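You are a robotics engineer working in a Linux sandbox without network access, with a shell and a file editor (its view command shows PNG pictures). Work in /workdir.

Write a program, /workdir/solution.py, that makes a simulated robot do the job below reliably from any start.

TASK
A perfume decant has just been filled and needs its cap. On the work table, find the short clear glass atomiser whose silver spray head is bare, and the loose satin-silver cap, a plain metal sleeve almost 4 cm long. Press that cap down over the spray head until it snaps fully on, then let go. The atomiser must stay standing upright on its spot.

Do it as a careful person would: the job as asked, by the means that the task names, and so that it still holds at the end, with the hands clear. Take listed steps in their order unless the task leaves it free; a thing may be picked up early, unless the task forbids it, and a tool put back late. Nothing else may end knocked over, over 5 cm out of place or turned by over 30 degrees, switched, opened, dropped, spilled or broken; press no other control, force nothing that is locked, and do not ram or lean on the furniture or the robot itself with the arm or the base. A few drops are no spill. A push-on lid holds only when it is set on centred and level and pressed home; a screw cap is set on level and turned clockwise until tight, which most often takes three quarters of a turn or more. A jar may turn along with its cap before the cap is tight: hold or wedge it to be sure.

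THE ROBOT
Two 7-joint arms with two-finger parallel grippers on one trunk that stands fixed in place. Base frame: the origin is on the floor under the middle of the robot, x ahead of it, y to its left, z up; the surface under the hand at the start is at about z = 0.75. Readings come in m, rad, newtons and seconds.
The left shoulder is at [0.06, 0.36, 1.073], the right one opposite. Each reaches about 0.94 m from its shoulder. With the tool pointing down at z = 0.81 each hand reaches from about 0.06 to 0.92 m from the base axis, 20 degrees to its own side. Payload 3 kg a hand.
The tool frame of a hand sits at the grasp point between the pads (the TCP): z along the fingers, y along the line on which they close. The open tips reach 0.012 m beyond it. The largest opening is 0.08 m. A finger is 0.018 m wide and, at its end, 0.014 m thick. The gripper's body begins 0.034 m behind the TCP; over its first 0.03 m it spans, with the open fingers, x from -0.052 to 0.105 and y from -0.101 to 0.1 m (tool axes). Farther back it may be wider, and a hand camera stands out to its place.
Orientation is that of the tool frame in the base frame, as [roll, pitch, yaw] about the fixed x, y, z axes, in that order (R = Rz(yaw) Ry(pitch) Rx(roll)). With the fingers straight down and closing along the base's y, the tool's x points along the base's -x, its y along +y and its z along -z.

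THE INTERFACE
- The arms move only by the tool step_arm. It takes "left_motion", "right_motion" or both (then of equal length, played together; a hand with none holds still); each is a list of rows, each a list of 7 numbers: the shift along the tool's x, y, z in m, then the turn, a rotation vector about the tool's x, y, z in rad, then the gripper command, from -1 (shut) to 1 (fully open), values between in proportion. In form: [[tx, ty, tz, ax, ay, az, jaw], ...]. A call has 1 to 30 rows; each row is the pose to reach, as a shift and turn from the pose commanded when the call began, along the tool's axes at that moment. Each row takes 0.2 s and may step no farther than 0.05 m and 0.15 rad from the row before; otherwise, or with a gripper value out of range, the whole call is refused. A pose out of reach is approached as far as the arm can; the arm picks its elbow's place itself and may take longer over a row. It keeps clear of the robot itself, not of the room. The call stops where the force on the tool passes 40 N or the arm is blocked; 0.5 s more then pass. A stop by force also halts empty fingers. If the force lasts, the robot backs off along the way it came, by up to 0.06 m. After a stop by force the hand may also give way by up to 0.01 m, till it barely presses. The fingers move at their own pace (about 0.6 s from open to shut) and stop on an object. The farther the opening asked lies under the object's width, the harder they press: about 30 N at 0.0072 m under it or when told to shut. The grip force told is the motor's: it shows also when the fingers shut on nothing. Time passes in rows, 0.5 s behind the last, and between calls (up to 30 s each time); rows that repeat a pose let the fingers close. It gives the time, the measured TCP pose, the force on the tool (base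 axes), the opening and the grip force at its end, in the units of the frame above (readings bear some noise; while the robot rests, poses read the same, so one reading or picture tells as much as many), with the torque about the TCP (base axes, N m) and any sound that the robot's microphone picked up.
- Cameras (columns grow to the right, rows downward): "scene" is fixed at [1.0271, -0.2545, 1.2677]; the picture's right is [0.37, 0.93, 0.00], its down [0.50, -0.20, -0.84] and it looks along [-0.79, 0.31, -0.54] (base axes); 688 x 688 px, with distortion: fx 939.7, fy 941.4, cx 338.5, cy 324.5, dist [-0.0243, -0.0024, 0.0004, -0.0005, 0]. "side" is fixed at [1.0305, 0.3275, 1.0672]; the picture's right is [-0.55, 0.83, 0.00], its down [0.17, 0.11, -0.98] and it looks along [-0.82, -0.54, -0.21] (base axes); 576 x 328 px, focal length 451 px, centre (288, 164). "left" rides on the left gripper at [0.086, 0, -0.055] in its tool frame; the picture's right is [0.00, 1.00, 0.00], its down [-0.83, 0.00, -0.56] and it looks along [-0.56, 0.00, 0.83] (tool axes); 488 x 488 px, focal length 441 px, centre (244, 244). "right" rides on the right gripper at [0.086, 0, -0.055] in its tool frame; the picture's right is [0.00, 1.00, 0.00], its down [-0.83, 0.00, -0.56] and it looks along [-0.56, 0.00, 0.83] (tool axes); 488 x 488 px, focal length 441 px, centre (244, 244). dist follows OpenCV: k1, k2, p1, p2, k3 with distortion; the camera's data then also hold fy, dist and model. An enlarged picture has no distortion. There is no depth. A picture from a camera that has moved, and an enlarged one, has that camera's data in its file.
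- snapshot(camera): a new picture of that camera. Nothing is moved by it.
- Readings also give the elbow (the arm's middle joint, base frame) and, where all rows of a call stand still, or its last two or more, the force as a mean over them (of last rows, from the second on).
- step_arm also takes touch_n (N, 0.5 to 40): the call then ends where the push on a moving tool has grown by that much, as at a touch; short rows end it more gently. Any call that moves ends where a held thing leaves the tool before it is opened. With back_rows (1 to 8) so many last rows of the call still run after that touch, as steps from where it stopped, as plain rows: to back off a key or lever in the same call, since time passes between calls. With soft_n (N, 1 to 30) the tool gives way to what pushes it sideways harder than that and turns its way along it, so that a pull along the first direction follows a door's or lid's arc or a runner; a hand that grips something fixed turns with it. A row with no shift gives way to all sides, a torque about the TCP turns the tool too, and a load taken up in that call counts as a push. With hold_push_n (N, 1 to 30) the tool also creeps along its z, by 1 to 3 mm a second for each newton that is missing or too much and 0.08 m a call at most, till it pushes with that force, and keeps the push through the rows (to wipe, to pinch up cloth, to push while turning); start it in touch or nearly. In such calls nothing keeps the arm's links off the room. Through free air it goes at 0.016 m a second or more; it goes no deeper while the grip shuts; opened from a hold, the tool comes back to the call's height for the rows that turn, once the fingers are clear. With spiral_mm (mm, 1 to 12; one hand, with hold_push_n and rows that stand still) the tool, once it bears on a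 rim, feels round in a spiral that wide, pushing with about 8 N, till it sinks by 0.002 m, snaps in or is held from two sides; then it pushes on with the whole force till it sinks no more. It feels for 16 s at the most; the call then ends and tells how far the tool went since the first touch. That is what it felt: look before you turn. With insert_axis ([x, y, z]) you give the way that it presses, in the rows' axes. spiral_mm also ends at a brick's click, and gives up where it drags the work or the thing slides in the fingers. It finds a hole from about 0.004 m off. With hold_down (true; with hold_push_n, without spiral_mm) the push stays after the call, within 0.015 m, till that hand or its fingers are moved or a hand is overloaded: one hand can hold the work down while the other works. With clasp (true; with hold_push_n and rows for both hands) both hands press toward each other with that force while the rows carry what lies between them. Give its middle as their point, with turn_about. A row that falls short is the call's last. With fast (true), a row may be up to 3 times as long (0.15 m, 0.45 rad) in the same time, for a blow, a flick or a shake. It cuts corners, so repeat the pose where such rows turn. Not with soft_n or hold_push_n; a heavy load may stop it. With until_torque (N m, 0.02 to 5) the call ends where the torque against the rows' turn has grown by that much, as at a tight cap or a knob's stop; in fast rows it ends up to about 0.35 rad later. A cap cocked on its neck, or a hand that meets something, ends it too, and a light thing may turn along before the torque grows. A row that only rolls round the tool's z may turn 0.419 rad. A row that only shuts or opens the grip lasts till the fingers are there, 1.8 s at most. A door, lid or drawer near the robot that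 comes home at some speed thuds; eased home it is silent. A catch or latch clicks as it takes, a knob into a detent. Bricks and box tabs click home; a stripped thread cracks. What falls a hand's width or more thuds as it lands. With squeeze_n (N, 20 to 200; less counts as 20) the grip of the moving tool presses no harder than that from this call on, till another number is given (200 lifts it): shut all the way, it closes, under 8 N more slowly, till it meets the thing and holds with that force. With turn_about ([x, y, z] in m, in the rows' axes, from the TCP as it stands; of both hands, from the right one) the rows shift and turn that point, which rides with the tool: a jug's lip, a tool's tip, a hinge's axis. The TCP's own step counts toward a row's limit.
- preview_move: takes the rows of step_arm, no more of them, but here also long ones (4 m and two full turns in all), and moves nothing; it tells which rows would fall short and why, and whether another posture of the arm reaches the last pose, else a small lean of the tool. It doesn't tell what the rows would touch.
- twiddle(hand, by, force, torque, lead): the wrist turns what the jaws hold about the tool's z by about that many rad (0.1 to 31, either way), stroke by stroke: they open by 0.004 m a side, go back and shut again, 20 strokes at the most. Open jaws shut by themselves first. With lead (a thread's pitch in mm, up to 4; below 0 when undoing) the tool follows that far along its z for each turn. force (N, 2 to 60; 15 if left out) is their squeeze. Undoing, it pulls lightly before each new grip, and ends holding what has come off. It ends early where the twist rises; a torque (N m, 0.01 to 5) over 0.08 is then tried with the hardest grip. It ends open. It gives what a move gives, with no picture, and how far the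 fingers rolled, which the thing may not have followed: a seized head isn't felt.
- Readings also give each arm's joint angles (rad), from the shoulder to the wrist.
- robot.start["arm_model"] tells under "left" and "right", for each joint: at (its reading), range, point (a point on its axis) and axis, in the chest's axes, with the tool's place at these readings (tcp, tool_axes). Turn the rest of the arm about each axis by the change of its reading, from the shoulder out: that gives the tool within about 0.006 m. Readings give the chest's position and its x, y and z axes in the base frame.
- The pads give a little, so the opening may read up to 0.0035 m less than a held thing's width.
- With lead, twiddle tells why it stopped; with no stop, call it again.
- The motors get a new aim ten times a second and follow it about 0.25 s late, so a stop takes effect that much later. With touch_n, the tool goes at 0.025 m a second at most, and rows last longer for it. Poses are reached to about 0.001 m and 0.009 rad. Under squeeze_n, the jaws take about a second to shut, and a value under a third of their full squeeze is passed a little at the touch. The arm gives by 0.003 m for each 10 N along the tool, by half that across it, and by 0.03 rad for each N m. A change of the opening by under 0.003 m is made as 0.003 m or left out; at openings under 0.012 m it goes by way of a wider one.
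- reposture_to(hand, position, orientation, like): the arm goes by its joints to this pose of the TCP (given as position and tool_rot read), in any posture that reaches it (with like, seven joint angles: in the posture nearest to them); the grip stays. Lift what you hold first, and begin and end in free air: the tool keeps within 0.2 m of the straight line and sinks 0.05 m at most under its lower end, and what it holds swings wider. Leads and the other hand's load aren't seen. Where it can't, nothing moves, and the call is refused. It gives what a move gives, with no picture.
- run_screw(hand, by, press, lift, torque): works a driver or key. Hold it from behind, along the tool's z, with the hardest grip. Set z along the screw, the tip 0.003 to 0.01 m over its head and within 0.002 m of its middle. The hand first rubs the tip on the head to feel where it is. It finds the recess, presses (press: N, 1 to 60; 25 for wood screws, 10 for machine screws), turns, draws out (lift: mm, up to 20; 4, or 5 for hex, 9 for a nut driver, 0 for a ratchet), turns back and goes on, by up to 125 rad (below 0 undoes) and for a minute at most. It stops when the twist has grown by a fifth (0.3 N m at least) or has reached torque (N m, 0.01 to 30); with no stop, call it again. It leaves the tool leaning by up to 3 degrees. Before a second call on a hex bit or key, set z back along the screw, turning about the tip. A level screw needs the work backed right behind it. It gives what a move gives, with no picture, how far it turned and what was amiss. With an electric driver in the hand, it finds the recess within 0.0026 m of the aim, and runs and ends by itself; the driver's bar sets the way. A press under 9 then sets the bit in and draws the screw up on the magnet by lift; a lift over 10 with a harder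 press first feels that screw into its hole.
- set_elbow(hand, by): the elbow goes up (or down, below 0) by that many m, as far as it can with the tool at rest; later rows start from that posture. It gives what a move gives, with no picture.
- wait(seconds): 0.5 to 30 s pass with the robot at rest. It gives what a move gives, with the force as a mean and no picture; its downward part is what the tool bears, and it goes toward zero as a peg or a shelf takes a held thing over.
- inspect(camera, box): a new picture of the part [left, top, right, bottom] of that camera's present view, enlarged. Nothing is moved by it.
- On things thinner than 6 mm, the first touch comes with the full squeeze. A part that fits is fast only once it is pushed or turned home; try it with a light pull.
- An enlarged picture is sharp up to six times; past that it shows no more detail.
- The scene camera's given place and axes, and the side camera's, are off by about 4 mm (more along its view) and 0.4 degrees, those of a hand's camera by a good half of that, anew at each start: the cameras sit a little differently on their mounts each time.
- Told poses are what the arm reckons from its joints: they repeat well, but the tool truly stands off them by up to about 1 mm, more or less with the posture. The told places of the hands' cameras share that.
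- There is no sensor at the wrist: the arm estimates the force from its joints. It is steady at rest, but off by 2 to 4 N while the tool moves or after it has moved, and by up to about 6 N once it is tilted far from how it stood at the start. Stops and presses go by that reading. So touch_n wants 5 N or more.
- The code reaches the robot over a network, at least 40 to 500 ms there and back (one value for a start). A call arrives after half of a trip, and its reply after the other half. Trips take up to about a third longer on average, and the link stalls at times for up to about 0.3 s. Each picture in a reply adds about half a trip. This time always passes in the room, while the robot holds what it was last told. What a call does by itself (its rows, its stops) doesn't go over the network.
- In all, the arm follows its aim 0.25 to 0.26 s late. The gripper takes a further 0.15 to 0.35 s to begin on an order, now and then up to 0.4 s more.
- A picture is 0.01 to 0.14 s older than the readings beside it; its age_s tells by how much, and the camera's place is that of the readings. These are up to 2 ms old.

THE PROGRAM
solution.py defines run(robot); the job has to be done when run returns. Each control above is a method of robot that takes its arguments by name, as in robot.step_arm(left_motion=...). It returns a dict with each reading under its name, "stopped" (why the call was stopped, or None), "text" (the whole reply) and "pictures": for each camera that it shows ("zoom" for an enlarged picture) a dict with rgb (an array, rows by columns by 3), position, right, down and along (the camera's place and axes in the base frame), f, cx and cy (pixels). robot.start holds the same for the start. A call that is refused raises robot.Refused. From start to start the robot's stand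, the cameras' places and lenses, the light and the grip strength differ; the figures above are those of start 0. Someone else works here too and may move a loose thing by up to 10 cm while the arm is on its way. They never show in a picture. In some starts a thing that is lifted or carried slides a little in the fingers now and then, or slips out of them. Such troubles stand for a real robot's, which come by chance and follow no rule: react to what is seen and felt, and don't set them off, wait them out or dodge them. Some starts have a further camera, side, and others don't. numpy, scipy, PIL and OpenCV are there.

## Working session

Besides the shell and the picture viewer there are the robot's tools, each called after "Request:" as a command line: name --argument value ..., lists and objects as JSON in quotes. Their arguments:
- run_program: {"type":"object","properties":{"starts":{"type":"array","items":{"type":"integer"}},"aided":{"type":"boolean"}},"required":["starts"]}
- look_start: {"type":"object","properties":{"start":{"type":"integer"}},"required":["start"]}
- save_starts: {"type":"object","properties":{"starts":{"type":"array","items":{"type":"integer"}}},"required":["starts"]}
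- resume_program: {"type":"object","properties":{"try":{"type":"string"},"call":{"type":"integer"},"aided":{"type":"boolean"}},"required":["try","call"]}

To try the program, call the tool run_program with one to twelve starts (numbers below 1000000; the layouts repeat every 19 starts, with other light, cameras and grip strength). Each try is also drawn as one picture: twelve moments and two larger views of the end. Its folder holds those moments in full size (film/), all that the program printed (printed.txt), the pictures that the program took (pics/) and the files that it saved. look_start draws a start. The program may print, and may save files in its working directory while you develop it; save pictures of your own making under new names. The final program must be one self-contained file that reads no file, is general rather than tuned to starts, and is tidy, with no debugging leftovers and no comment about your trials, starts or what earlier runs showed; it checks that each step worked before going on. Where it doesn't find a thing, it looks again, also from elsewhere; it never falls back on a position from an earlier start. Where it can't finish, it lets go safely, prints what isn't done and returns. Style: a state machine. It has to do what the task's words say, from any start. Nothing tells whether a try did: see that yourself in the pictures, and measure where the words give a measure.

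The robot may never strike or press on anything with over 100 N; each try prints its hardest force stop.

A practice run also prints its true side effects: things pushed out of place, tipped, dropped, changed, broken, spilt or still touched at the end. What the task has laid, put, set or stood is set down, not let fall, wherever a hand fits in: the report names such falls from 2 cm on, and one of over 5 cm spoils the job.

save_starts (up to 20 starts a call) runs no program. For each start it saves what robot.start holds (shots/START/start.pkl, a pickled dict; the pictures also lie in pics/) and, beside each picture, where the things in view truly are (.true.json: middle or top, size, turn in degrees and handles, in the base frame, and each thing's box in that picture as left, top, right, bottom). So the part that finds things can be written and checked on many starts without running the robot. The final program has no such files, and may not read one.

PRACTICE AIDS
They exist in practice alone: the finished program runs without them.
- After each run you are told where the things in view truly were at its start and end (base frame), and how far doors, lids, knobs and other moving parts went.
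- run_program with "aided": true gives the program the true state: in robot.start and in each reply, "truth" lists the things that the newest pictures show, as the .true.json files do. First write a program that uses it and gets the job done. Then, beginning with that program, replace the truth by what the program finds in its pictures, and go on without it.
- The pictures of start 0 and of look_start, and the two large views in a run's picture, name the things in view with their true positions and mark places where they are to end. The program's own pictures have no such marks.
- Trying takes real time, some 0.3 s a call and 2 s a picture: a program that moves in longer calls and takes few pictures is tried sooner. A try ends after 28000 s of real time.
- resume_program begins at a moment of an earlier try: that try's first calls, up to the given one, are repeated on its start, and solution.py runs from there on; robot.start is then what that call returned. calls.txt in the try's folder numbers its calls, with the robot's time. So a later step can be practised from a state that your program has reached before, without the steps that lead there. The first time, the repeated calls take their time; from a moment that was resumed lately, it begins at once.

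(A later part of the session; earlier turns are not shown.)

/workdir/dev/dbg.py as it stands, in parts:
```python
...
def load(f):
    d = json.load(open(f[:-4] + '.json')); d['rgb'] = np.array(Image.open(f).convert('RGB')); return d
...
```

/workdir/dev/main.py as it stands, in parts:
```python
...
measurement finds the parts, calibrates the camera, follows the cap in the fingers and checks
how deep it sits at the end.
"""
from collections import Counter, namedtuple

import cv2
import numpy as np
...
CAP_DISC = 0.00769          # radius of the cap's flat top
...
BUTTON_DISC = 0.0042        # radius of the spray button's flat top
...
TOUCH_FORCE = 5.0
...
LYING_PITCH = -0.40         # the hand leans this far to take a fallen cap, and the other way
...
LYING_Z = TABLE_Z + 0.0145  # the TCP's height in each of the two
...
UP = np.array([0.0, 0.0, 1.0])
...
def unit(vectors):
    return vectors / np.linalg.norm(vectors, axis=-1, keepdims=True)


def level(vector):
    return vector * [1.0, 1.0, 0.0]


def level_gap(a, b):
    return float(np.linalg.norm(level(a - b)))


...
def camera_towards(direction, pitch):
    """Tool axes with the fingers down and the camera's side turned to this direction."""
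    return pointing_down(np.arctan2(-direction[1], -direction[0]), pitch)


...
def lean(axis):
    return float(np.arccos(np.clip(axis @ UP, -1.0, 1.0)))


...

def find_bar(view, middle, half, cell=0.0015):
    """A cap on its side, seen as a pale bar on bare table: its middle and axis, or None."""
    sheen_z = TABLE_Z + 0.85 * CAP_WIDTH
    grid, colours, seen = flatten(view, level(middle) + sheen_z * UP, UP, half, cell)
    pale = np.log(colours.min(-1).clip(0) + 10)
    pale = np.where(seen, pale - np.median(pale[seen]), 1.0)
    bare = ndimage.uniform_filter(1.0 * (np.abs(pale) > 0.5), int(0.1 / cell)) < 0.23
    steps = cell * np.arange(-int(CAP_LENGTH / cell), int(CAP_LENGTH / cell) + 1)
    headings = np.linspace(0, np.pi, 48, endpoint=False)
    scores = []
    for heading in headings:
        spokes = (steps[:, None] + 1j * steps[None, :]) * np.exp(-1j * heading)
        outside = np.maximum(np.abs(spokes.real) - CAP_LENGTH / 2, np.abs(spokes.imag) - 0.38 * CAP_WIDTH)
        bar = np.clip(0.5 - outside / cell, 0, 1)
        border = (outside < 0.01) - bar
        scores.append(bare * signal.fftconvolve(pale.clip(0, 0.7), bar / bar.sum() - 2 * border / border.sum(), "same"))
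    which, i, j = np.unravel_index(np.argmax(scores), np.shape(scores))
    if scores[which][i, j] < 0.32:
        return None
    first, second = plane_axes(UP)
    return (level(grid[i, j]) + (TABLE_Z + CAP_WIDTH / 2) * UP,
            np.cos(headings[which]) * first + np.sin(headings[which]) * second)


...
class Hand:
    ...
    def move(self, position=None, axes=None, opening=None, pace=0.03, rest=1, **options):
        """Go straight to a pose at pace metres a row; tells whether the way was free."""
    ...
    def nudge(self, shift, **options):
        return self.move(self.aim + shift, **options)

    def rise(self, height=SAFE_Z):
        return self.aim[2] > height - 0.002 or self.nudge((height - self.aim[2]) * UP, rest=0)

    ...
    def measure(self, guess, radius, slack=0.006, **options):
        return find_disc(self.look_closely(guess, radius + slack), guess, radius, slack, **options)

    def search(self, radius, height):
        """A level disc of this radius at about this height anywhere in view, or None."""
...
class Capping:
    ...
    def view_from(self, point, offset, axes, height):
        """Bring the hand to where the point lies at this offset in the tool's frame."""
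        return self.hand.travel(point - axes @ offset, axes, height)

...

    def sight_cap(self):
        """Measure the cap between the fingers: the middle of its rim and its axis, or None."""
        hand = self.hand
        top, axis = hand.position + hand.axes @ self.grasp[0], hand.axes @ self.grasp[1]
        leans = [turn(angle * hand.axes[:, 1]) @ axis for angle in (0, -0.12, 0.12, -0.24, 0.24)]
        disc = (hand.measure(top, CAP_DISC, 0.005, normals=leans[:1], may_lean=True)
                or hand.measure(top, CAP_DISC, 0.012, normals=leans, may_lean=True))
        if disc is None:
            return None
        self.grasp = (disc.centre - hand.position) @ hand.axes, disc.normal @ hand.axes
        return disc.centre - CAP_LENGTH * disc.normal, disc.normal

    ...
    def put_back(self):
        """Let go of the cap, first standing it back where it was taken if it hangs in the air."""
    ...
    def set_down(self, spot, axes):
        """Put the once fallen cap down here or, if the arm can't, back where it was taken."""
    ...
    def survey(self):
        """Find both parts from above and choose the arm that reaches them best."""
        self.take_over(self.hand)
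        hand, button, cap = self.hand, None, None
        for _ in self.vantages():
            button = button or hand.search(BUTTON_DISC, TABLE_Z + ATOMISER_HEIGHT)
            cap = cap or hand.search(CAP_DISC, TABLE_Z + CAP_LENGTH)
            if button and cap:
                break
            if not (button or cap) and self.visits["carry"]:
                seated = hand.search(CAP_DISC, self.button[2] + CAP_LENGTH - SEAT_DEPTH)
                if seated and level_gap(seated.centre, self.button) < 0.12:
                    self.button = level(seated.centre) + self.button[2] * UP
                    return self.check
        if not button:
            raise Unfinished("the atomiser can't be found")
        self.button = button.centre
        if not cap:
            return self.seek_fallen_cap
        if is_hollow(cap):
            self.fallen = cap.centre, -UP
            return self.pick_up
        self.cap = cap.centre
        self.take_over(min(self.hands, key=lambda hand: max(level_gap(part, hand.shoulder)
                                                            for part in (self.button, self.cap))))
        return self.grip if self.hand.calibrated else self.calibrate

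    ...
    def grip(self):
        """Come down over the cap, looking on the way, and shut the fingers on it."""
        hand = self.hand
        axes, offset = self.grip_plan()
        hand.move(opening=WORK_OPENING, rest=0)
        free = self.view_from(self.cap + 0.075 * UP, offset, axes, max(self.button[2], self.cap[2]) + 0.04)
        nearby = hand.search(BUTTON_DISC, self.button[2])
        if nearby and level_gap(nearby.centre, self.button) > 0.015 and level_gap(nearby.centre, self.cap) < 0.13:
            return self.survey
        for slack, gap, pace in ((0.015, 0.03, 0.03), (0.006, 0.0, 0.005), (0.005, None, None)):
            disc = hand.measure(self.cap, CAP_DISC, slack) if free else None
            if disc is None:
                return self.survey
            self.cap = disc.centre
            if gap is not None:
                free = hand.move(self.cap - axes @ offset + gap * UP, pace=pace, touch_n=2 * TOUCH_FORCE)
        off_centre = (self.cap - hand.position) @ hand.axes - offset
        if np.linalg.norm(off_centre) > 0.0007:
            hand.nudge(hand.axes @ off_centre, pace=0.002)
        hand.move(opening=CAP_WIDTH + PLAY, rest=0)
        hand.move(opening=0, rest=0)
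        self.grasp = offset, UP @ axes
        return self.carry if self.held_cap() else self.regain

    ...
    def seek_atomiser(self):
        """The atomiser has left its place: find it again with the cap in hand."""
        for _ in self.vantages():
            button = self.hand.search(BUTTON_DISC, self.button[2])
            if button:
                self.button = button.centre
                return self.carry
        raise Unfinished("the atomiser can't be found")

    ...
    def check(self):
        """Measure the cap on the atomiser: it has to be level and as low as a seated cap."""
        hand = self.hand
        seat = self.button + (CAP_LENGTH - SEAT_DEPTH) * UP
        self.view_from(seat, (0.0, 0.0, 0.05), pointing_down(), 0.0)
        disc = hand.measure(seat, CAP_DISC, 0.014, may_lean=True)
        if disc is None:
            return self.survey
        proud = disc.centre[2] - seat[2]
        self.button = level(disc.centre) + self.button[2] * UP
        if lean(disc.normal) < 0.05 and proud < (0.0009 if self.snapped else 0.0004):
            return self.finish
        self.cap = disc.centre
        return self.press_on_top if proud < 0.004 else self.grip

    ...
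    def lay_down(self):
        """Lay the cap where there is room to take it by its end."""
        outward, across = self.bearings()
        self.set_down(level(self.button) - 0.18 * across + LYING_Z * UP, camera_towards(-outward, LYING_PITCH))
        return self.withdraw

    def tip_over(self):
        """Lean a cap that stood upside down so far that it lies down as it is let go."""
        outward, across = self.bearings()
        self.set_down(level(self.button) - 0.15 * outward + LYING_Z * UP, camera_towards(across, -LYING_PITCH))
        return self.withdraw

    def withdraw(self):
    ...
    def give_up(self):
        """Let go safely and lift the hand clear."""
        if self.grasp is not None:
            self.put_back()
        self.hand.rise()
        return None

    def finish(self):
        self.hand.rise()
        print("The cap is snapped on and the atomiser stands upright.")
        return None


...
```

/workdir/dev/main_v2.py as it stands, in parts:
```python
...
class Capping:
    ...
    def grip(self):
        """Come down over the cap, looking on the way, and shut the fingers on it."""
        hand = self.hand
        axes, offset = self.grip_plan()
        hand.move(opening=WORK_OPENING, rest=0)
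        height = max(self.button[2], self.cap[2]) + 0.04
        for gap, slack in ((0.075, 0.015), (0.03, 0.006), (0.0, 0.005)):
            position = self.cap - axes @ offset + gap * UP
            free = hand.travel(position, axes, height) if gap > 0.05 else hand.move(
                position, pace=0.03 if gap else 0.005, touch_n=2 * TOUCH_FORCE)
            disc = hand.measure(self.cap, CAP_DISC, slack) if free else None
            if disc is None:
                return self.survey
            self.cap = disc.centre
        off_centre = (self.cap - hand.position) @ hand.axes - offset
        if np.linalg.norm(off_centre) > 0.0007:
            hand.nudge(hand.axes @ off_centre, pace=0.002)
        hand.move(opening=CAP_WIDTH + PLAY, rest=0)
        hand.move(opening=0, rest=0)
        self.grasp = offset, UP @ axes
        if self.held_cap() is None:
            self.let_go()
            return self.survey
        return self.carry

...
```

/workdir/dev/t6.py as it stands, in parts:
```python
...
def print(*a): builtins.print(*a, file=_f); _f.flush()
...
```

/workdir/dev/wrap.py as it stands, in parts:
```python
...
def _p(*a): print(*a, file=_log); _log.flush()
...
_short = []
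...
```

```bash
cd /workdir && cp dev/main.py dev/main_v3.py && python3 - <<'EOF'
p='dev/main.py'; s=open(p).read()
def rep(a,b):
    global s
    assert s.count(a)==1,(s.count(a),a)
    s=s.replace(a,b)

rep('''how deep it sits at the end.
"""''','''how deep it sits at the end.

The states run survey, calibrate, grip, carry, align, lower, press, check and finish. The others
recover: they find a part that was moved, press a cap that sits proud, or stand up a fallen one.
"""''')

rep('''        scores.append(bare * signal.fftconvolve(pale.clip(0, 0.7), bar / bar.sum() - 2 * border / border.sum(), "same"))
''','''        pattern = bar / bar.sum() - 2 * border / border.sum()
        scores.append(bare * signal.fftconvolve(pale.clip(0, 0.7), pattern, "same"))
''')

rep('''    def sight_cap(self):
''','''    def spot_cap(self, slack):
        """Measure the standing cap anew; tells whether it is still there."""
        disc = self.hand.measure(self.cap, CAP_DISC, slack)
        if disc:
            self.cap = disc.centre
        return disc is not None

    def atomiser_came_near(self):
        """Whether the atomiser has been moved to where the hand at the cap might meet it."""
        seen = self.hand.search(BUTTON_DISC, self.button[2])
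        return (seen is not None and level_gap(seen.centre, self.button) > 0.015
                and level_gap(seen.centre, self.cap) < 0.13)

    def sight_cap(self):
''')

rep('''        free = self.view_from(self.cap + 0.075 * UP, offset, axes, max(self.button[2], self.cap[2]) + 0.04)
        nearby = hand.search(BUTTON_DISC, self.button[2])
        if nearby and level_gap(nearby.centre, self.button) > 0.015 and level_gap(nearby.centre, self.cap) < 0.13:
            return self.survey
        for slack, gap, pace in ((0.015, 0.03, 0.03), (0.006, 0.0, 0.005), (0.005, None, None)):
            disc = hand.measure(self.cap, CAP_DISC, slack) if free else None
            if disc is None:
                return self.survey
            self.cap = disc.centre
            if gap is not None:
                free = hand.move(self.cap - axes @ offset + gap * UP, pace=pace, touch_n=2 * TOUCH_FORCE)
        off_centre''','''        height = max(self.button[2], self.cap[2]) + 0.04
        free = self.view_from(self.cap + 0.075 * UP, offset, axes, height)
        if not free or self.atomiser_came_near() or not self.spot_cap(0.015):
            return self.survey
        for gap, pace in ((0.03, 0.03), (0.0, 0.005)):
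            free = hand.move(self.cap - axes @ offset + gap * UP, pace=pace, touch_n=2 * TOUCH_FORCE)
            if not (free and self.spot_cap(0.006)):
                return self.survey
        off_centre''')

rep('''        """Measure the cap on the atomiser: it has to be level and as low as a seated cap."""''',
    '''        """Measure the cap on the atomiser: level, as low as a seated cap, and snapped or pressed twice."""''')
rep('''        if lean(disc.normal) < 0.05 and proud < (0.0009 if self.snapped else 0.0004):
            return self.finish
''','''        seated = lean(disc.normal) < 0.05 and proud < (0.0009 if self.snapped else 0.0004)
        if seated and (self.snapped or self.visits["press_on_top"]):
            return self.finish
''')
rep('''        """Measure the cap on the atomiser: level, as low as a seated cap, and snapped or pressed twice."""''',
    '''        """See that the cap is level and down on its seat; if no snap was heard, press once more."""''')

rep('''        self.set_down(level(self.button) - 0.18 * across + LYING_Z * UP, camera_towards(-outward, LYING_PITCH))
''','''        self.set_down(level(self.button) - 0.18 * across + LYING_Z * UP,
                      camera_towards(-outward, LYING_PITCH))
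''')
rep('''        self.set_down(level(self.button) - 0.15 * outward + LYING_Z * UP, camera_towards(across, -LYING_PITCH))
''','''        self.set_down(level(self.button) - 0.15 * outward + LYING_Z * UP,
                      camera_towards(across, -LYING_PITCH))
''')
rep('''        if self.grasp is not None:
            self.put_back()
        self.hand.rise()
''','''        if self.grasp is not None:
            self.put_back()
        elif self.hand.grips and self.taken:
            self.set_down(*self.taken)
        self.hand.rise()
''')
rep('''    def finish(self):
''','''    def finish(self):
        """Lift the hand clear."""
''')
open(p,'w').write(s)
EOF
awk 'length>105{print FILENAME": "FNR": "length}' dev/main.py; python3 -m pyflakes dev/main.py 2>&1 | head; python3 - <<'EOF'
import re
s=open('/workdir/dev/main.py').read()
for n in re.findall(r'^([A-Z_]+) =',s,re.M)+re.findall(r'def (\w+)\(',s):
    if len(re.findall(r'\b'+n+r'\b',s))<2: print('unused',n)
EOF
cat dev/t9.py
```

```text
dev/main.py: 270: 106
dev/main.py: 295: 107
dev/main.py: 412: 107
dev/main.py: 442: 108
dev/main.py: 837: 106
python3.13: No module named pyflakes

_carry = Capping.carry
def _drop(self):
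    if self.visits['carry'] > 1: return _carry(self)
    hand = self.hand
    rng = np.random.default_rng(int(hand.position[0] * 1e5 + hand.position[1] * 1e7))
    h = rng.uniform(0.05, 0.09); share = rng.uniform(0, 0.65); yaw = rng.uniform(-1.5, 1.5); pitch = rng.uniform(0.5, 0.7) * rng.choice([-1, 1])
    hand.nudge(0.1 * UP, pace=0.02)
    hand.move(hand.aim + share * level(self.button - hand.aim), pointing_down(yaw, pitch), rest=0)
    if share < 0.15: hand.nudge((h - 0.09) * UP)
    hand.move(opening=0.03, rest=4)
    hand.rise(); hand.move(axes=pointing_down())
    return self.regain
_drop.__name__ = 'carry'
Capping.carry = _drop
_fb = find_bar
def find_bar(*a):
    r = _fb(*a); _p('    bar', r and (_mm(r[0]), r[1])); return r
_ec = end_is_closed
def end_is_closed(*a):
    r = _ec(*a); _p('    closed', r, a[2]); _short.append('closed' if r else 'open'); return r
_so = Hand.swing_over
def _swing(self, *a):
    r = _so(self, *a); _p('    swing', r, _mm(self.position), self.reading[self.side + '_joint angles']); 
    if not r: _short.append('noswing')
    return r
Hand.swing_over = _swing
```

```bash
cd /workdir && cat dev/main.py dev/wrap.py dev/t9.py > solution.py && python3 -c "import ast;ast.parse(open('solution.py').read())"
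```

```text
(no output)
```

Request:
run_program --starts '[40,41,42,43]' --aided true

```text
start 40: the program ran to its end; ended at 231 s after 160 calls; force stops 0; side effects: none; picture: runs/031_start40/film.png
truly, at the start (base frame, m): spray pump middle [0.52, -0.09, 0.787], turned 90.0 degrees; test tube middle [0.753, 0.167, 0.832], turned 90.0 degrees; test tube middle [0.752, 0.142, 0.832], turned 90.0 degrees; test tube middle [0.75, 0.117, 0.832], turned 90.0 degrees; square sample cap middle [0.782, 0.165, 0.838], turned 98.0 degrees; square sample cap middle [0.781, 0.14, 0.842], turned 86.0 degrees; test tube middle [0.748, 0.092, 0.832], turned 90.0 degrees; toner cap middle [0.751, -0.264, 0.918], turned 178.0 degrees; test tube middle [0.746, 0.067, 0.832], turned 90.0 degrees; long satin overcap middle [0.52, 0.05, 0.768], turned 90.0 degrees; red-capped sample vial middle [0.782, 0.165, 0.796], turned 98.0 degrees; slim glass vial middle [0.78, 0.346, 0.819], turned 88.0 degrees; yellow-capped sample vial middle [0.781, 0.14, 0.798], turned 86.0 degrees; wide sample cap middle [0.777, 0.09, 0.82], turned 90.0 degrees; short silver-capped atomiser button middle [0.52, -0.09, 0.817], slid to -0.0 (shut 0.0, open 0.003); slim glass vial middle [0.781, 0.365, 0.819], turned 88.0 degrees
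truly, at the end (base frame, m): spray pump middle [0.52, -0.09, 0.787], turned 90.0 degrees; long satin overcap middle [0.52, -0.09, 0.816], turned -164.0 degrees; short silver-capped atomiser button middle [0.52, -0.09, 0.817], slid to -0.0 (shut 0.0, open 0.003); short silver-capped perfume atomiser middle [0.52, -0.09, 0.777], turned 90.0 degrees; toner cap middle [0.751, -0.264, 0.918], turned 178.0 degrees; flacon cap middle [0.733, -0.071, 0.764], turned 84.0 degrees; flacon cap middle [0.729, -0.179, 0.764], turned 93.0 degrees; test tube middle [0.746, 0.067, 0.832], turned 90.0 degrees; test tube middle [0.748, 0.092, 0.832], turned 90.0 degrees; toner bottle middle [0.751, -0.264, 0.835], turned 178.0 degrees; dropper cap middle [0.797, 0.0, 0.806], turned 125.0 degrees; large storage basket middle [0.626, 0.482, 0.83], turned 89.0 degrees; test tube middle [0.75, 0.117, 0.832], turned 90.0 degrees; sample cap middle [0.783, -0.239, 0.815], turned 90.0 degrees; black perfume flacon middle [0.786, -0.077, 0.764], turned 84.0 degrees; wide sample cap middle [0.777, 0.09, 0.82], turned 90.0 degrees
truly, parts that move: short silver-capped atomiser button slides from 0 (shut) to 3 (open) mm: -0 at the start, -0 to -0 on the way, -0 at the end
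The cap is snapped on and the atomiser stands upright.
survey calibrate grip heard: thud regain survey seek_fallen_cap size_up closed pick_up | stand_up | withdraw survey grip carry align lower | press heard: snap check finish

start 41: the program ran to its end; ended at 410 s after 255 calls; force stops 0; side effects: none; picture: runs/031_start41/film.png
truly, at the start (base frame, m): spray pump middle [0.57, -0.09, 0.787], turned 90.0 degrees; toner cap middle [0.801, -0.264, 0.918], turned 178.0 degrees; toner bottle middle [0.801, -0.264, 0.835], turned 178.0 degrees; short silver-capped atomiser button middle [0.57, -0.09, 0.817], slid to -0.0 (shut 0.0, open 0.003); sample cap middle [0.833, -0.239, 0.815], turned 90.0 degrees; sample cap middle [0.842, -0.261, 0.814], turned 90.0 degrees; long satin overcap middle [0.57, 0.05, 0.768], turned 90.0 degrees; wide sample cap middle [0.858, -0.26, 0.813], turned 90.0 degrees; flacon cap middle [0.779, -0.179, 0.764], turned 93.0 degrees; short silver-capped perfume atomiser middle [0.57, -0.09, 0.777], turned 90.0 degrees; white-capped sample tube middle [0.833, -0.239, 0.781], turned 90.0 degrees; yellow-capped sample tube middle [0.842, -0.261, 0.781], turned 90.0 degrees; lettered box lid middle [0.672, -0.504, 0.778], turned 91.0 degrees; wide frosted sample tube middle [0.858, -0.26, 0.78], turned 90.0 degrees; green perfume flacon middle [0.831, -0.176, 0.764], turned 93.0 degrees; test tube middle [0.803, 0.167, 0.832], turned 90.0 degrees
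truly, at the end (base frame, m): spray pump middle [0.57, -0.09, 0.787], turned 90.0 degrees; long satin overcap middle [0.57, -0.09, 0.816], turned -107.0 degrees; short silver-capped atomiser button middle [0.57, -0.09, 0.817], slid to -0.0 (shut 0.0, open 0.003); short silver-capped perfume atomiser middle [0.57, -0.09, 0.777], turned 90.0 degrees; toner cap middle [0.801, -0.264, 0.918], turned 178.0 degrees; flacon cap middle [0.783, -0.071, 0.764], turned 84.0 degrees; flacon cap middle [0.779, -0.179, 0.764], turned 93.0 degrees; test tube middle [0.796, 0.067, 0.832], turned 90.0 degrees; test tube middle [0.798, 0.092, 0.832], turned 90.0 degrees; toner bottle middle [0.801, -0.264, 0.835], turned 178.0 degrees; dropper cap middle [0.847, 0.0, 0.806], turned 125.0 degrees; test tube middle [0.8, 0.117, 0.832], turned 90.0 degrees; sample cap middle [0.833, -0.239, 0.815], turned 90.0 degrees; black perfume flacon middle [0.836, -0.077, 0.764], turned 84.0 degrees; wide sample cap middle [0.827, 0.09, 0.82], turned 90.0 degrees; green perfume flacon middle [0.831, -0.176, 0.764], turned 93.0 degrees
truly, parts that move: short silver-capped atomiser button slides from 0 (shut) to 3 (open) mm: -0 at the start, -0 to -0 on the way, -0 at the end
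The cap is snapped on and the atomiser stands upright.
survey calibrate grip heard: thud regain survey seek_fallen_cap size_up closed pick_up | lay_down | withdraw survey calibrate grip survey seek_fallen_cap size_up closed pick_up | stand_up | withdraw survey grip carry align lower | press heard: snap check finish

start 42: the program ran to its end; ended at 303 s after 215 calls; force stops 0; side effects: none; picture: runs/031_start42/film.png
truly, at the start (base frame, m): spray pump middle [0.62, -0.09, 0.787], turned 90.0 degrees; toner cap middle [0.851, -0.264, 0.918], turned 178.0 degrees; short silver-capped atomiser button middle [0.62, -0.09, 0.817], slid to -0.0 (shut 0.0, open 0.003); toner bottle middle [0.851, -0.264, 0.835], turned 178.0 degrees; short silver-capped perfume atomiser middle [0.62, -0.09, 0.777], turned 90.0 degrees; sample cap middle [0.883, -0.239, 0.815], turned 90.0 degrees; lettered box lid middle [0.722, -0.504, 0.778], turned 91.0 degrees; long satin overcap middle [0.62, 0.05, 0.768], turned 90.0 degrees; flacon cap middle [0.829, -0.179, 0.764], turned 93.0 degrees; spray pump middle [0.872, -0.177, 0.765], turned 93.0 degrees; flat gift box middle [0.722, -0.504, 0.77], turned 91.0 degrees; white-capped sample tube middle [0.883, -0.239, 0.781], turned 90.0 degrees; test tube middle [0.853, 0.167, 0.832], turned 90.0 degrees; test tube middle [0.852, 0.142, 0.832], turned 90.0 degrees; test tube middle [0.85, 0.117, 0.832], turned 90.0 degrees; test tube middle [0.848, 0.092, 0.832], turned 90.0 degrees
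truly, at the end (base frame, m): spray pump middle [0.62, -0.09, 0.787], turned 91.0 degrees; long satin overcap middle [0.62, -0.09, 0.816], turned -172.0 degrees; short silver-capped atomiser button middle [0.62, -0.09, 0.817], slid to -0.0 (shut 0.0, open 0.003); short silver-capped perfume atomiser middle [0.62, -0.09, 0.777], turned 91.0 degrees; toner cap middle [0.851, -0.264, 0.918], turned 178.0 degrees; flacon cap middle [0.833, -0.071, 0.764], turned 84.0 degrees; flacon cap middle [0.829, -0.179, 0.764], turned 93.0 degrees; spray pump middle [0.877, -0.076, 0.765], turned 84.0 degrees; test tube middle [0.846, 0.067, 0.832], turned 90.0 degrees; spray pump middle [0.872, -0.177, 0.765], turned 93.0 degrees; test tube middle [0.848, 0.092, 0.832], turned 90.0 degrees; toner bottle middle [0.851, -0.264, 0.835], turned 178.0 degrees; dropper cap middle [0.896, -0.001, 0.806], turned 125.0 degrees; test tube middle [0.85, 0.117, 0.832], turned 90.0 degrees; sample cap middle [0.883, -0.239, 0.815], turned 90.0 degrees; black perfume flacon middle [0.886, -0.077, 0.764], turned 84.0 degrees
truly, parts that move: short silver-capped atomiser button slides from 0 (shut) to 3 (open) mm: -0 at the start, -0 to -0 on the way, -0 at the end
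The cap is snapped on and the atomiser stands upright.
survey calibrate grip regain survey seek_fallen_cap size_up open pick_up | lay_down | withdraw survey seek_fallen_cap size_up closed pick_up | stand_up | withdraw survey grip carry align lower | press heard: snap check finish

start 43: the program ran to its end; ended at 328 s after 226 calls; force stops 0; side effects: none; picture: runs/031_start43/film.png
truly, at the start (base frame, m): spray pump middle [0.62, -0.04, 0.787], turned 90.0 degrees; toner cap middle [0.851, -0.214, 0.918], turned 178.0 degrees; long satin overcap middle [0.62, 0.1, 0.768], turned 90.0 degrees; lettered box lid middle [0.722, -0.454, 0.778], turned 91.0 degrees; toner bottle middle [0.851, -0.214, 0.835], turned 178.0 degrees; flat gift box middle [0.722, -0.454, 0.77], turned 91.0 degrees; short silver-capped atomiser button middle [0.62, -0.04, 0.817], slid to -0.0 (shut 0.0, open 0.003); white wiping cloth middle [0.725, 0.47, 0.754], its own corners [[0.788, 0.414, 0.754], [0.77, 0.542, 0.754], [0.661, 0.527, 0.754], [0.679, 0.398, 0.755]], 100% lying open; large storage basket middle [0.726, 0.532, 0.83], turned 89.0 degrees; sample cap middle [0.883, -0.189, 0.815], turned 90.0 degrees; sample cap middle [0.892, -0.211, 0.814], turned 90.0 degrees; test tube middle [0.853, 0.217, 0.832], turned 90.0 degrees; test tube middle [0.852, 0.192, 0.832], turned 90.0 degrees; test tube middle [0.85, 0.167, 0.832], turned 90.0 degrees; wide sample cap middle [0.908, -0.21, 0.813], turned 90.0 degrees; short silver-capped perfume atomiser middle [0.62, -0.04, 0.777], turned 90.0 degrees
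truly, at the end (base frame, m): spray pump middle [0.62, -0.04, 0.787], turned 89.0 degrees; long satin overcap middle [0.62, -0.04, 0.816], turned -134.0 degrees; short silver-capped atomiser button middle [0.62, -0.04, 0.817], slid to -0.0 (shut 0.0, open 0.003); short silver-capped perfume atomiser middle [0.62, -0.04, 0.777], turned 89.0 degrees; toner cap middle [0.851, -0.214, 0.918], turned 178.0 degrees; flacon cap middle [0.833, -0.021, 0.764], turned 84.0 degrees; flacon cap middle [0.829, -0.129, 0.764], turned 93.0 degrees; test tube middle [0.846, 0.117, 0.832], turned 90.0 degrees; test tube middle [0.848, 0.142, 0.832], turned 90.0 degrees; toner bottle middle [0.851, -0.214, 0.835], turned 178.0 degrees; test tube middle [0.85, 0.167, 0.832], turned 90.0 degrees; sample cap middle [0.883, -0.189, 0.815], turned 90.0 degrees; black perfume flacon middle [0.886, -0.027, 0.764], turned 84.0 degrees; wide sample cap middle [0.877, 0.14, 0.82], turned 90.0 degrees; green perfume flacon middle [0.881, -0.126, 0.764], turned 93.0 degrees; dropper bottle middle [0.896, 0.05, 0.785], turned 125.0 degrees
truly, parts that move: short silver-capped atomiser button slides from 0 (shut) to 3 (open) mm: -0 at the start, -0 to -0 on the way, -0 at the end
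The cap is snapped on and the atomiser stands upright.
survey calibrate grip heard: thud regain survey seek_fallen_cap size_up closed pick_up | lay_down | withdraw survey seek_fallen_cap size_up open pick_up | stand_up | withdraw survey calibrate grip carry align lower | press heard: snap check finish
```

```bash
cd /workdir && awk '/== withdraw/{c++} c==1' runs/031_start41/log.txt | grep -v truth | cut -c1-170 | head -70; awk '/== withdraw/{c++} c==1' runs/031_start41/log.txt | grep truth | head -1
```

```text
== withdraw left
  163.1 l p[ 450.8 -223.5  765.6] e[ 0.77 -0.09  0.  ] F[-2.4, 0.5, -0.3] w0.0796 g0.0 
  165.3 l p[ 450.9 -223.4  970.1] e[0.87 0.01 0.1 ] F[-1.4, -1.6, -1.7] w0.0796 g0.1 
  168.0 l p[420.6   0.  969.3] e[ 0.6 -0.  -0.7] F[-2.0, -1.3, -0.6] w0.0796 g0.0 
  172.0 l p[421.3   0.4 969.3] e[ 1.3  0.4 -0.7] F[-2.4, -1.1, -1.0] w0.0796 g0.1 
    swing True [421.3   0.4 969.3] [0.937, 0.026, -0.154, 2.323, 0.003, 0.796, 0.775]
== survey left
  173.2 l p[ 421.1    0.5 1020. ] e[1.1 0.5 0. ] F[-1.7, 0.1, -1.8] w0.0796 g0.0 
  174.5 l p[ 421.     0.5 1019.7] e[ 1.   0.5 -0.3] F[-1.8, 0.1, -1.0] w0.0796 g0.1 
    disc 37 0.0042 c [568.81 -93.41 820.56] n [0. 0.] share 0.83
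    disc 39 0.00769 NONE [ 739.63 -199.73  786.  ]
    disc 40 0.00769 c [730.26   4.81 788.2 ] n [0. 0.] share 0.83
== calibrate left
  179.7 l p[ 421.1    0.5 1019.7] e[ 1.1  0.5 -0.3] F[-1.7, 0.1, -1.1] w0.0476 g0.1 
  181.7 l p[499.2 -94.  969.7] e[ 0.39 -0.59 -0.86] F[-3.3, 2.1, -1.0] w0.0476 g0.0 
    disc 41 0.0042 c [569.21 -93.   819.86] n [0. 0.] share 0.82
  184.5 l p[ 562.7 -128.1  869.3] e[ 0.01 -0.35 -0.56] F[-1.9, 1.6, -1.5] w0.0476 g0.1 
    disc 42 0.0042 c [571.59 -91.9  818.61] n [0. 0.] share 0.97
  186.2 l p[ 563.1 -128.1  888.2] e[ 0.41 -0.35 -0.24] F[-1.8, -1.8, -1.4] w0.0476 g0.0 
  188.4 l p[560.9 -92.4 888.8] e[ 0.44 -0.5   0.36] F[-1.5, -2.0, -1.1] w0.0476 g0.2 
    disc 43 0.0042 c [570.91 -92.3  818.86] n [0. 0.] share 0.98
  191.2 l p[565.2 -58.  869.1] e[ 0.81 -0.45  0.24] F[-2.8, -0.3, 0.3] w0.0476 g0.0 
    disc 44 0.0042 c [568.6  -91.51 819.31] n [0. 0.] share 0.97
  194.0 l p[569.  -92.3 869.3] e[ 0.4  -0.79 -0.01] F[-2.9, 0.9, -0.7] w0.0476 g0.0 
    disc 45 0.0042 c [569.92 -92.34 819.07] n [0. 0.] share 0.93
    mount [ 1.95  1.96 -2.19 -0.64  5.51  3.24] [570.38 -89.69 822.04] 0.9463928543154368
== grip left
  195.6 l p[569.1 -92.2 869.3] e[ 0.5  -0.69 -0.01] F[-2.9, 1.0, -0.8] w0.0476 g0.1 
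  198.1 l p[732.6   4.  862. ] e[ 1.34 -0.81 -0.04] F[-2.3, -0.3, -0.8] w0.0476 g0.0 
  199.3 l p[732.5   3.7 859.9] e[ 1.24 -1.11  0.2 ] F[-1.4, 0.2, 0.5] w0.0476 g0.0 
    disc 47 0.0042 NONE [725.57   7.67 822.04]
    disc 48 0.0042 NONE [701.22  59.65 822.04]
    disc 49 0.0042 NONE [697.27  42.54 822.04]
    disc 50 0.0042 NONE [834.14  62.28 822.04]
    disc 51 0.00769 NONE [730.26   4.81 788.2 ]
== survey left
  205.5 l p[ 732.2    3.6 1019.8] e[ 0.94 -1.21 -0.2 ] F[-1.5, -0.1, -0.6] w0.0476 g0.0 
  208.7 l p[ 420.4   -0.3 1019.6] e[ 0.4 -0.3 -0.4] F[-3.6, 1.0, 0.6] w0.0476 g0.1 
    disc 53 0.0042 c [569.82 -89.67 822.36] n [0. 0.] share 0.83
    disc 55 0.00769 NONE [769.54 129.42 786.  ]
    disc 56 0.00769 NONE [ 729.79 -215.14  786.  ]
  214.4 l p[ 460.6 -120.5  999.7] e[ 0.6 -0.5 -0.3] F[-2.6, -1.5, -0.6] w0.0476 g0.1 
    disc 58 0.00769 NONE [907.23  48.74 786.  ]
    disc 59 0.00769 NONE [875.91  15.01 786.  ]
    disc 60 0.00769 NONE [633.75  53.56 786.  ]
    disc 61 0.00769 NONE [ 693.99 -275.34  786.  ]
  220.3 l p[461.2 120.2 999.2] e[ 1.2  0.2 -0.8] F[-1.5, -0.7, 0.4] w0.0476 g0.0 
    disc 63 0.00769 NONE [664.16 285.47 786.  ]
    disc 64 0.00769 NONE [907.53  26.45 786.  ]
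    disc 65 0.00769 NONE [781.03 243.3  786.  ]
    disc 66 0.00769 NONE [694.28 -35.   786.  ]
  224.8 l p[ 461.2  120.  1049.8] e[ 1.2  0.  -0.2] F[-2.2, 2.6, -0.1] w0.0476 g0.2 
  227.3 l p[ 300.5    1.1 1049.3] e[ 0.5  1.1 -0.7] F[-0.9, 0.2, -0.2] w0.0476 g0.0 
    disc 68 0.00769 NONE [ 616.11 -101.47  786.  ]
    disc 69 0.00769 NONE [692.01 144.31 786.  ]
    disc 70 0.00769 NONE [748.64 117.8  786.  ]
  232.7 l p[ 360.6 -219.8 1049.4] e[ 0.6  0.2 -0.6] F[-2.8, -0.3, -1.1] w0.0476 g0.1 
    disc 72 0.00769 NONE [667.08  44.25 786.  ]
  238.0 l p[ 361.5  220.4 1048.5] e[ 1.5  0.4 -1.5] F[-1.1, -0.9, 1.0] w0.0476 g0.1 
    disc 74 0.00769 NONE [729.92 105.53 786.  ]
== seek_fallen_cap left
  242.1 l p[ 420.6   -0.2 1019. ] e[ 0.6 -0.2 -1. ] F[-3.7, 1.3, -1.3] w0.0476 g0.0 
    bar None
  245.0 l p[ 460.5 -120.2  999.3] e[ 0.5 -0.2 -0.7] F[-4.0, -0.3, 1.2] w0.0476 g0.1 
    bar (array([ 446.82, -218.67,  758.5 ]), array([ 0.66,  0.75, -0.  ]))
== size_up left
  247.4 l p[ 460.7 -119.7 1069.4] e[ 0.7  0.3 -0.6] F[-1.7, 0.2, -0.4] w0.0476 g0.1 
  252.6 l p[ 402.   504.8 1068.2] e[ 2.1   0.94 -1.8 ] F[0.2, -0.4, -0.8] w0.0476 g0.1 
  255.9 r p[ 464.6 -211.9  969.3] e[-1.   -0.09 -0.7 ] F[0.1, -0.8, -1.4] w0.0333 g0.1 
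  257.5 r p[ 464.  -212.9  907.8] e[-1.6  -1.09 -0.7 ] F[0.3, 0.2, 0.5] w0.0333 g0.0 
    truth [('atomiser', [0.57, -0.09, 0.777], 0, 90.0), (' overcap', [0.447, -0.22, 0.758], 90, 138.0)]
```

```bash
cd /workdir && python3 - <<'EOF'
import pickle, numpy as np
from PIL import Image
P=pickle.load(open('runs/031_start41/pics.pkl','rb'))
ims=[Image.fromarray(np.asarray(P[i]['rgb'],np.uint8)).resize((420,420)) for i in (38,40,46,51)]
W=Image.new('RGB',(1680,420))
for k,i in enumerate(ims): W.paste(i,(420*k,0))
W.save('dev/fp.png')
EOF
grep -h "disc .* 0.00769 c" runs/0{2,3}*/log.txt | wc -l
```

```text
1257
```

View /workdir/dev/fp.png

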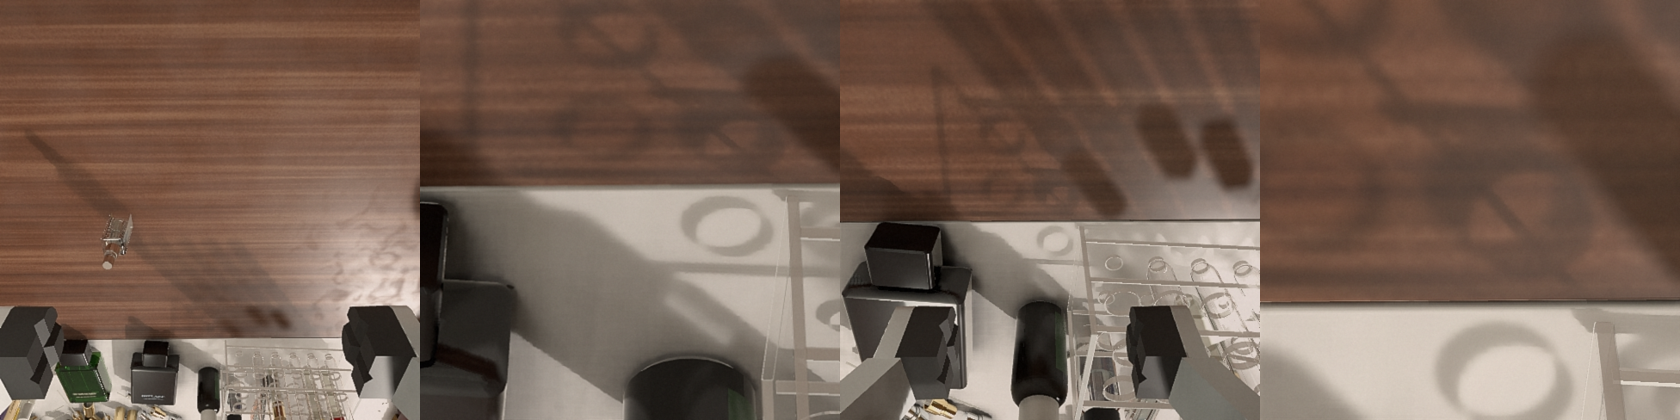

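```bash
cd /workdir && cp dev/main.py dev/main_v4.py && python3 - <<'EOF'
p='dev/main.py'; s=open(p).read()
def rep(a,b,n=1):
    global s
    assert s.count(a)==n,(s.count(a),a)
    s=s.replace(a,b)
rep('''                return disc
        return None


# ---------------------------------------------------------------- the job
''','''                return disc
        return None

    def find(self, radius, height):
        """Search, and see from a step aside that the disc keeps its place, as no round shadow does."""
        disc, start = self.search(radius, height), self.aim
        if disc is None:
            return None
        self.nudge([0.0, np.copysign(0.1, disc.centre[1] - start[1]), 0.0])
        again = self.measure(disc.centre, radius, slack=0.015)
        self.move(start)
        return disc if again and off_sight(again, disc.centre) < 0.004 else None


# ---------------------------------------------------------------- the job
''')
rep('''def find_bar(view''','''def off_sight(disc, point):
    """How far a point lies beside the line of sight to a disc."""
    return np.linalg.norm(np.cross(point - disc.centre, unit(disc.centre - disc.view.origin)))


def find_bar(view''')
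rep('button = button or hand.search(','button = button or hand.find(')
rep('cap = cap or hand.search(','cap = cap or hand.find(')
rep('seated = hand.search(','seated = hand.find(')
rep('button = self.hand.search(','button = self.hand.find(')
open(p,'w').write(s)
EOF
cat > dev/t13.py <<'EOF'

_os = off_sight
def off_sight(*a):
    r = _os(*a); _p('    parallax %.1f' % (r * 1e3)); _short.append('px%.1f' % (r * 1e3)); return r
EOF
cat dev/main.py dev/wrap.py dev/t9.py dev/t13.py > solution.py && python3 -c "import ast;ast.parse(open('solution.py').read())"
```

```text
(no output)
```

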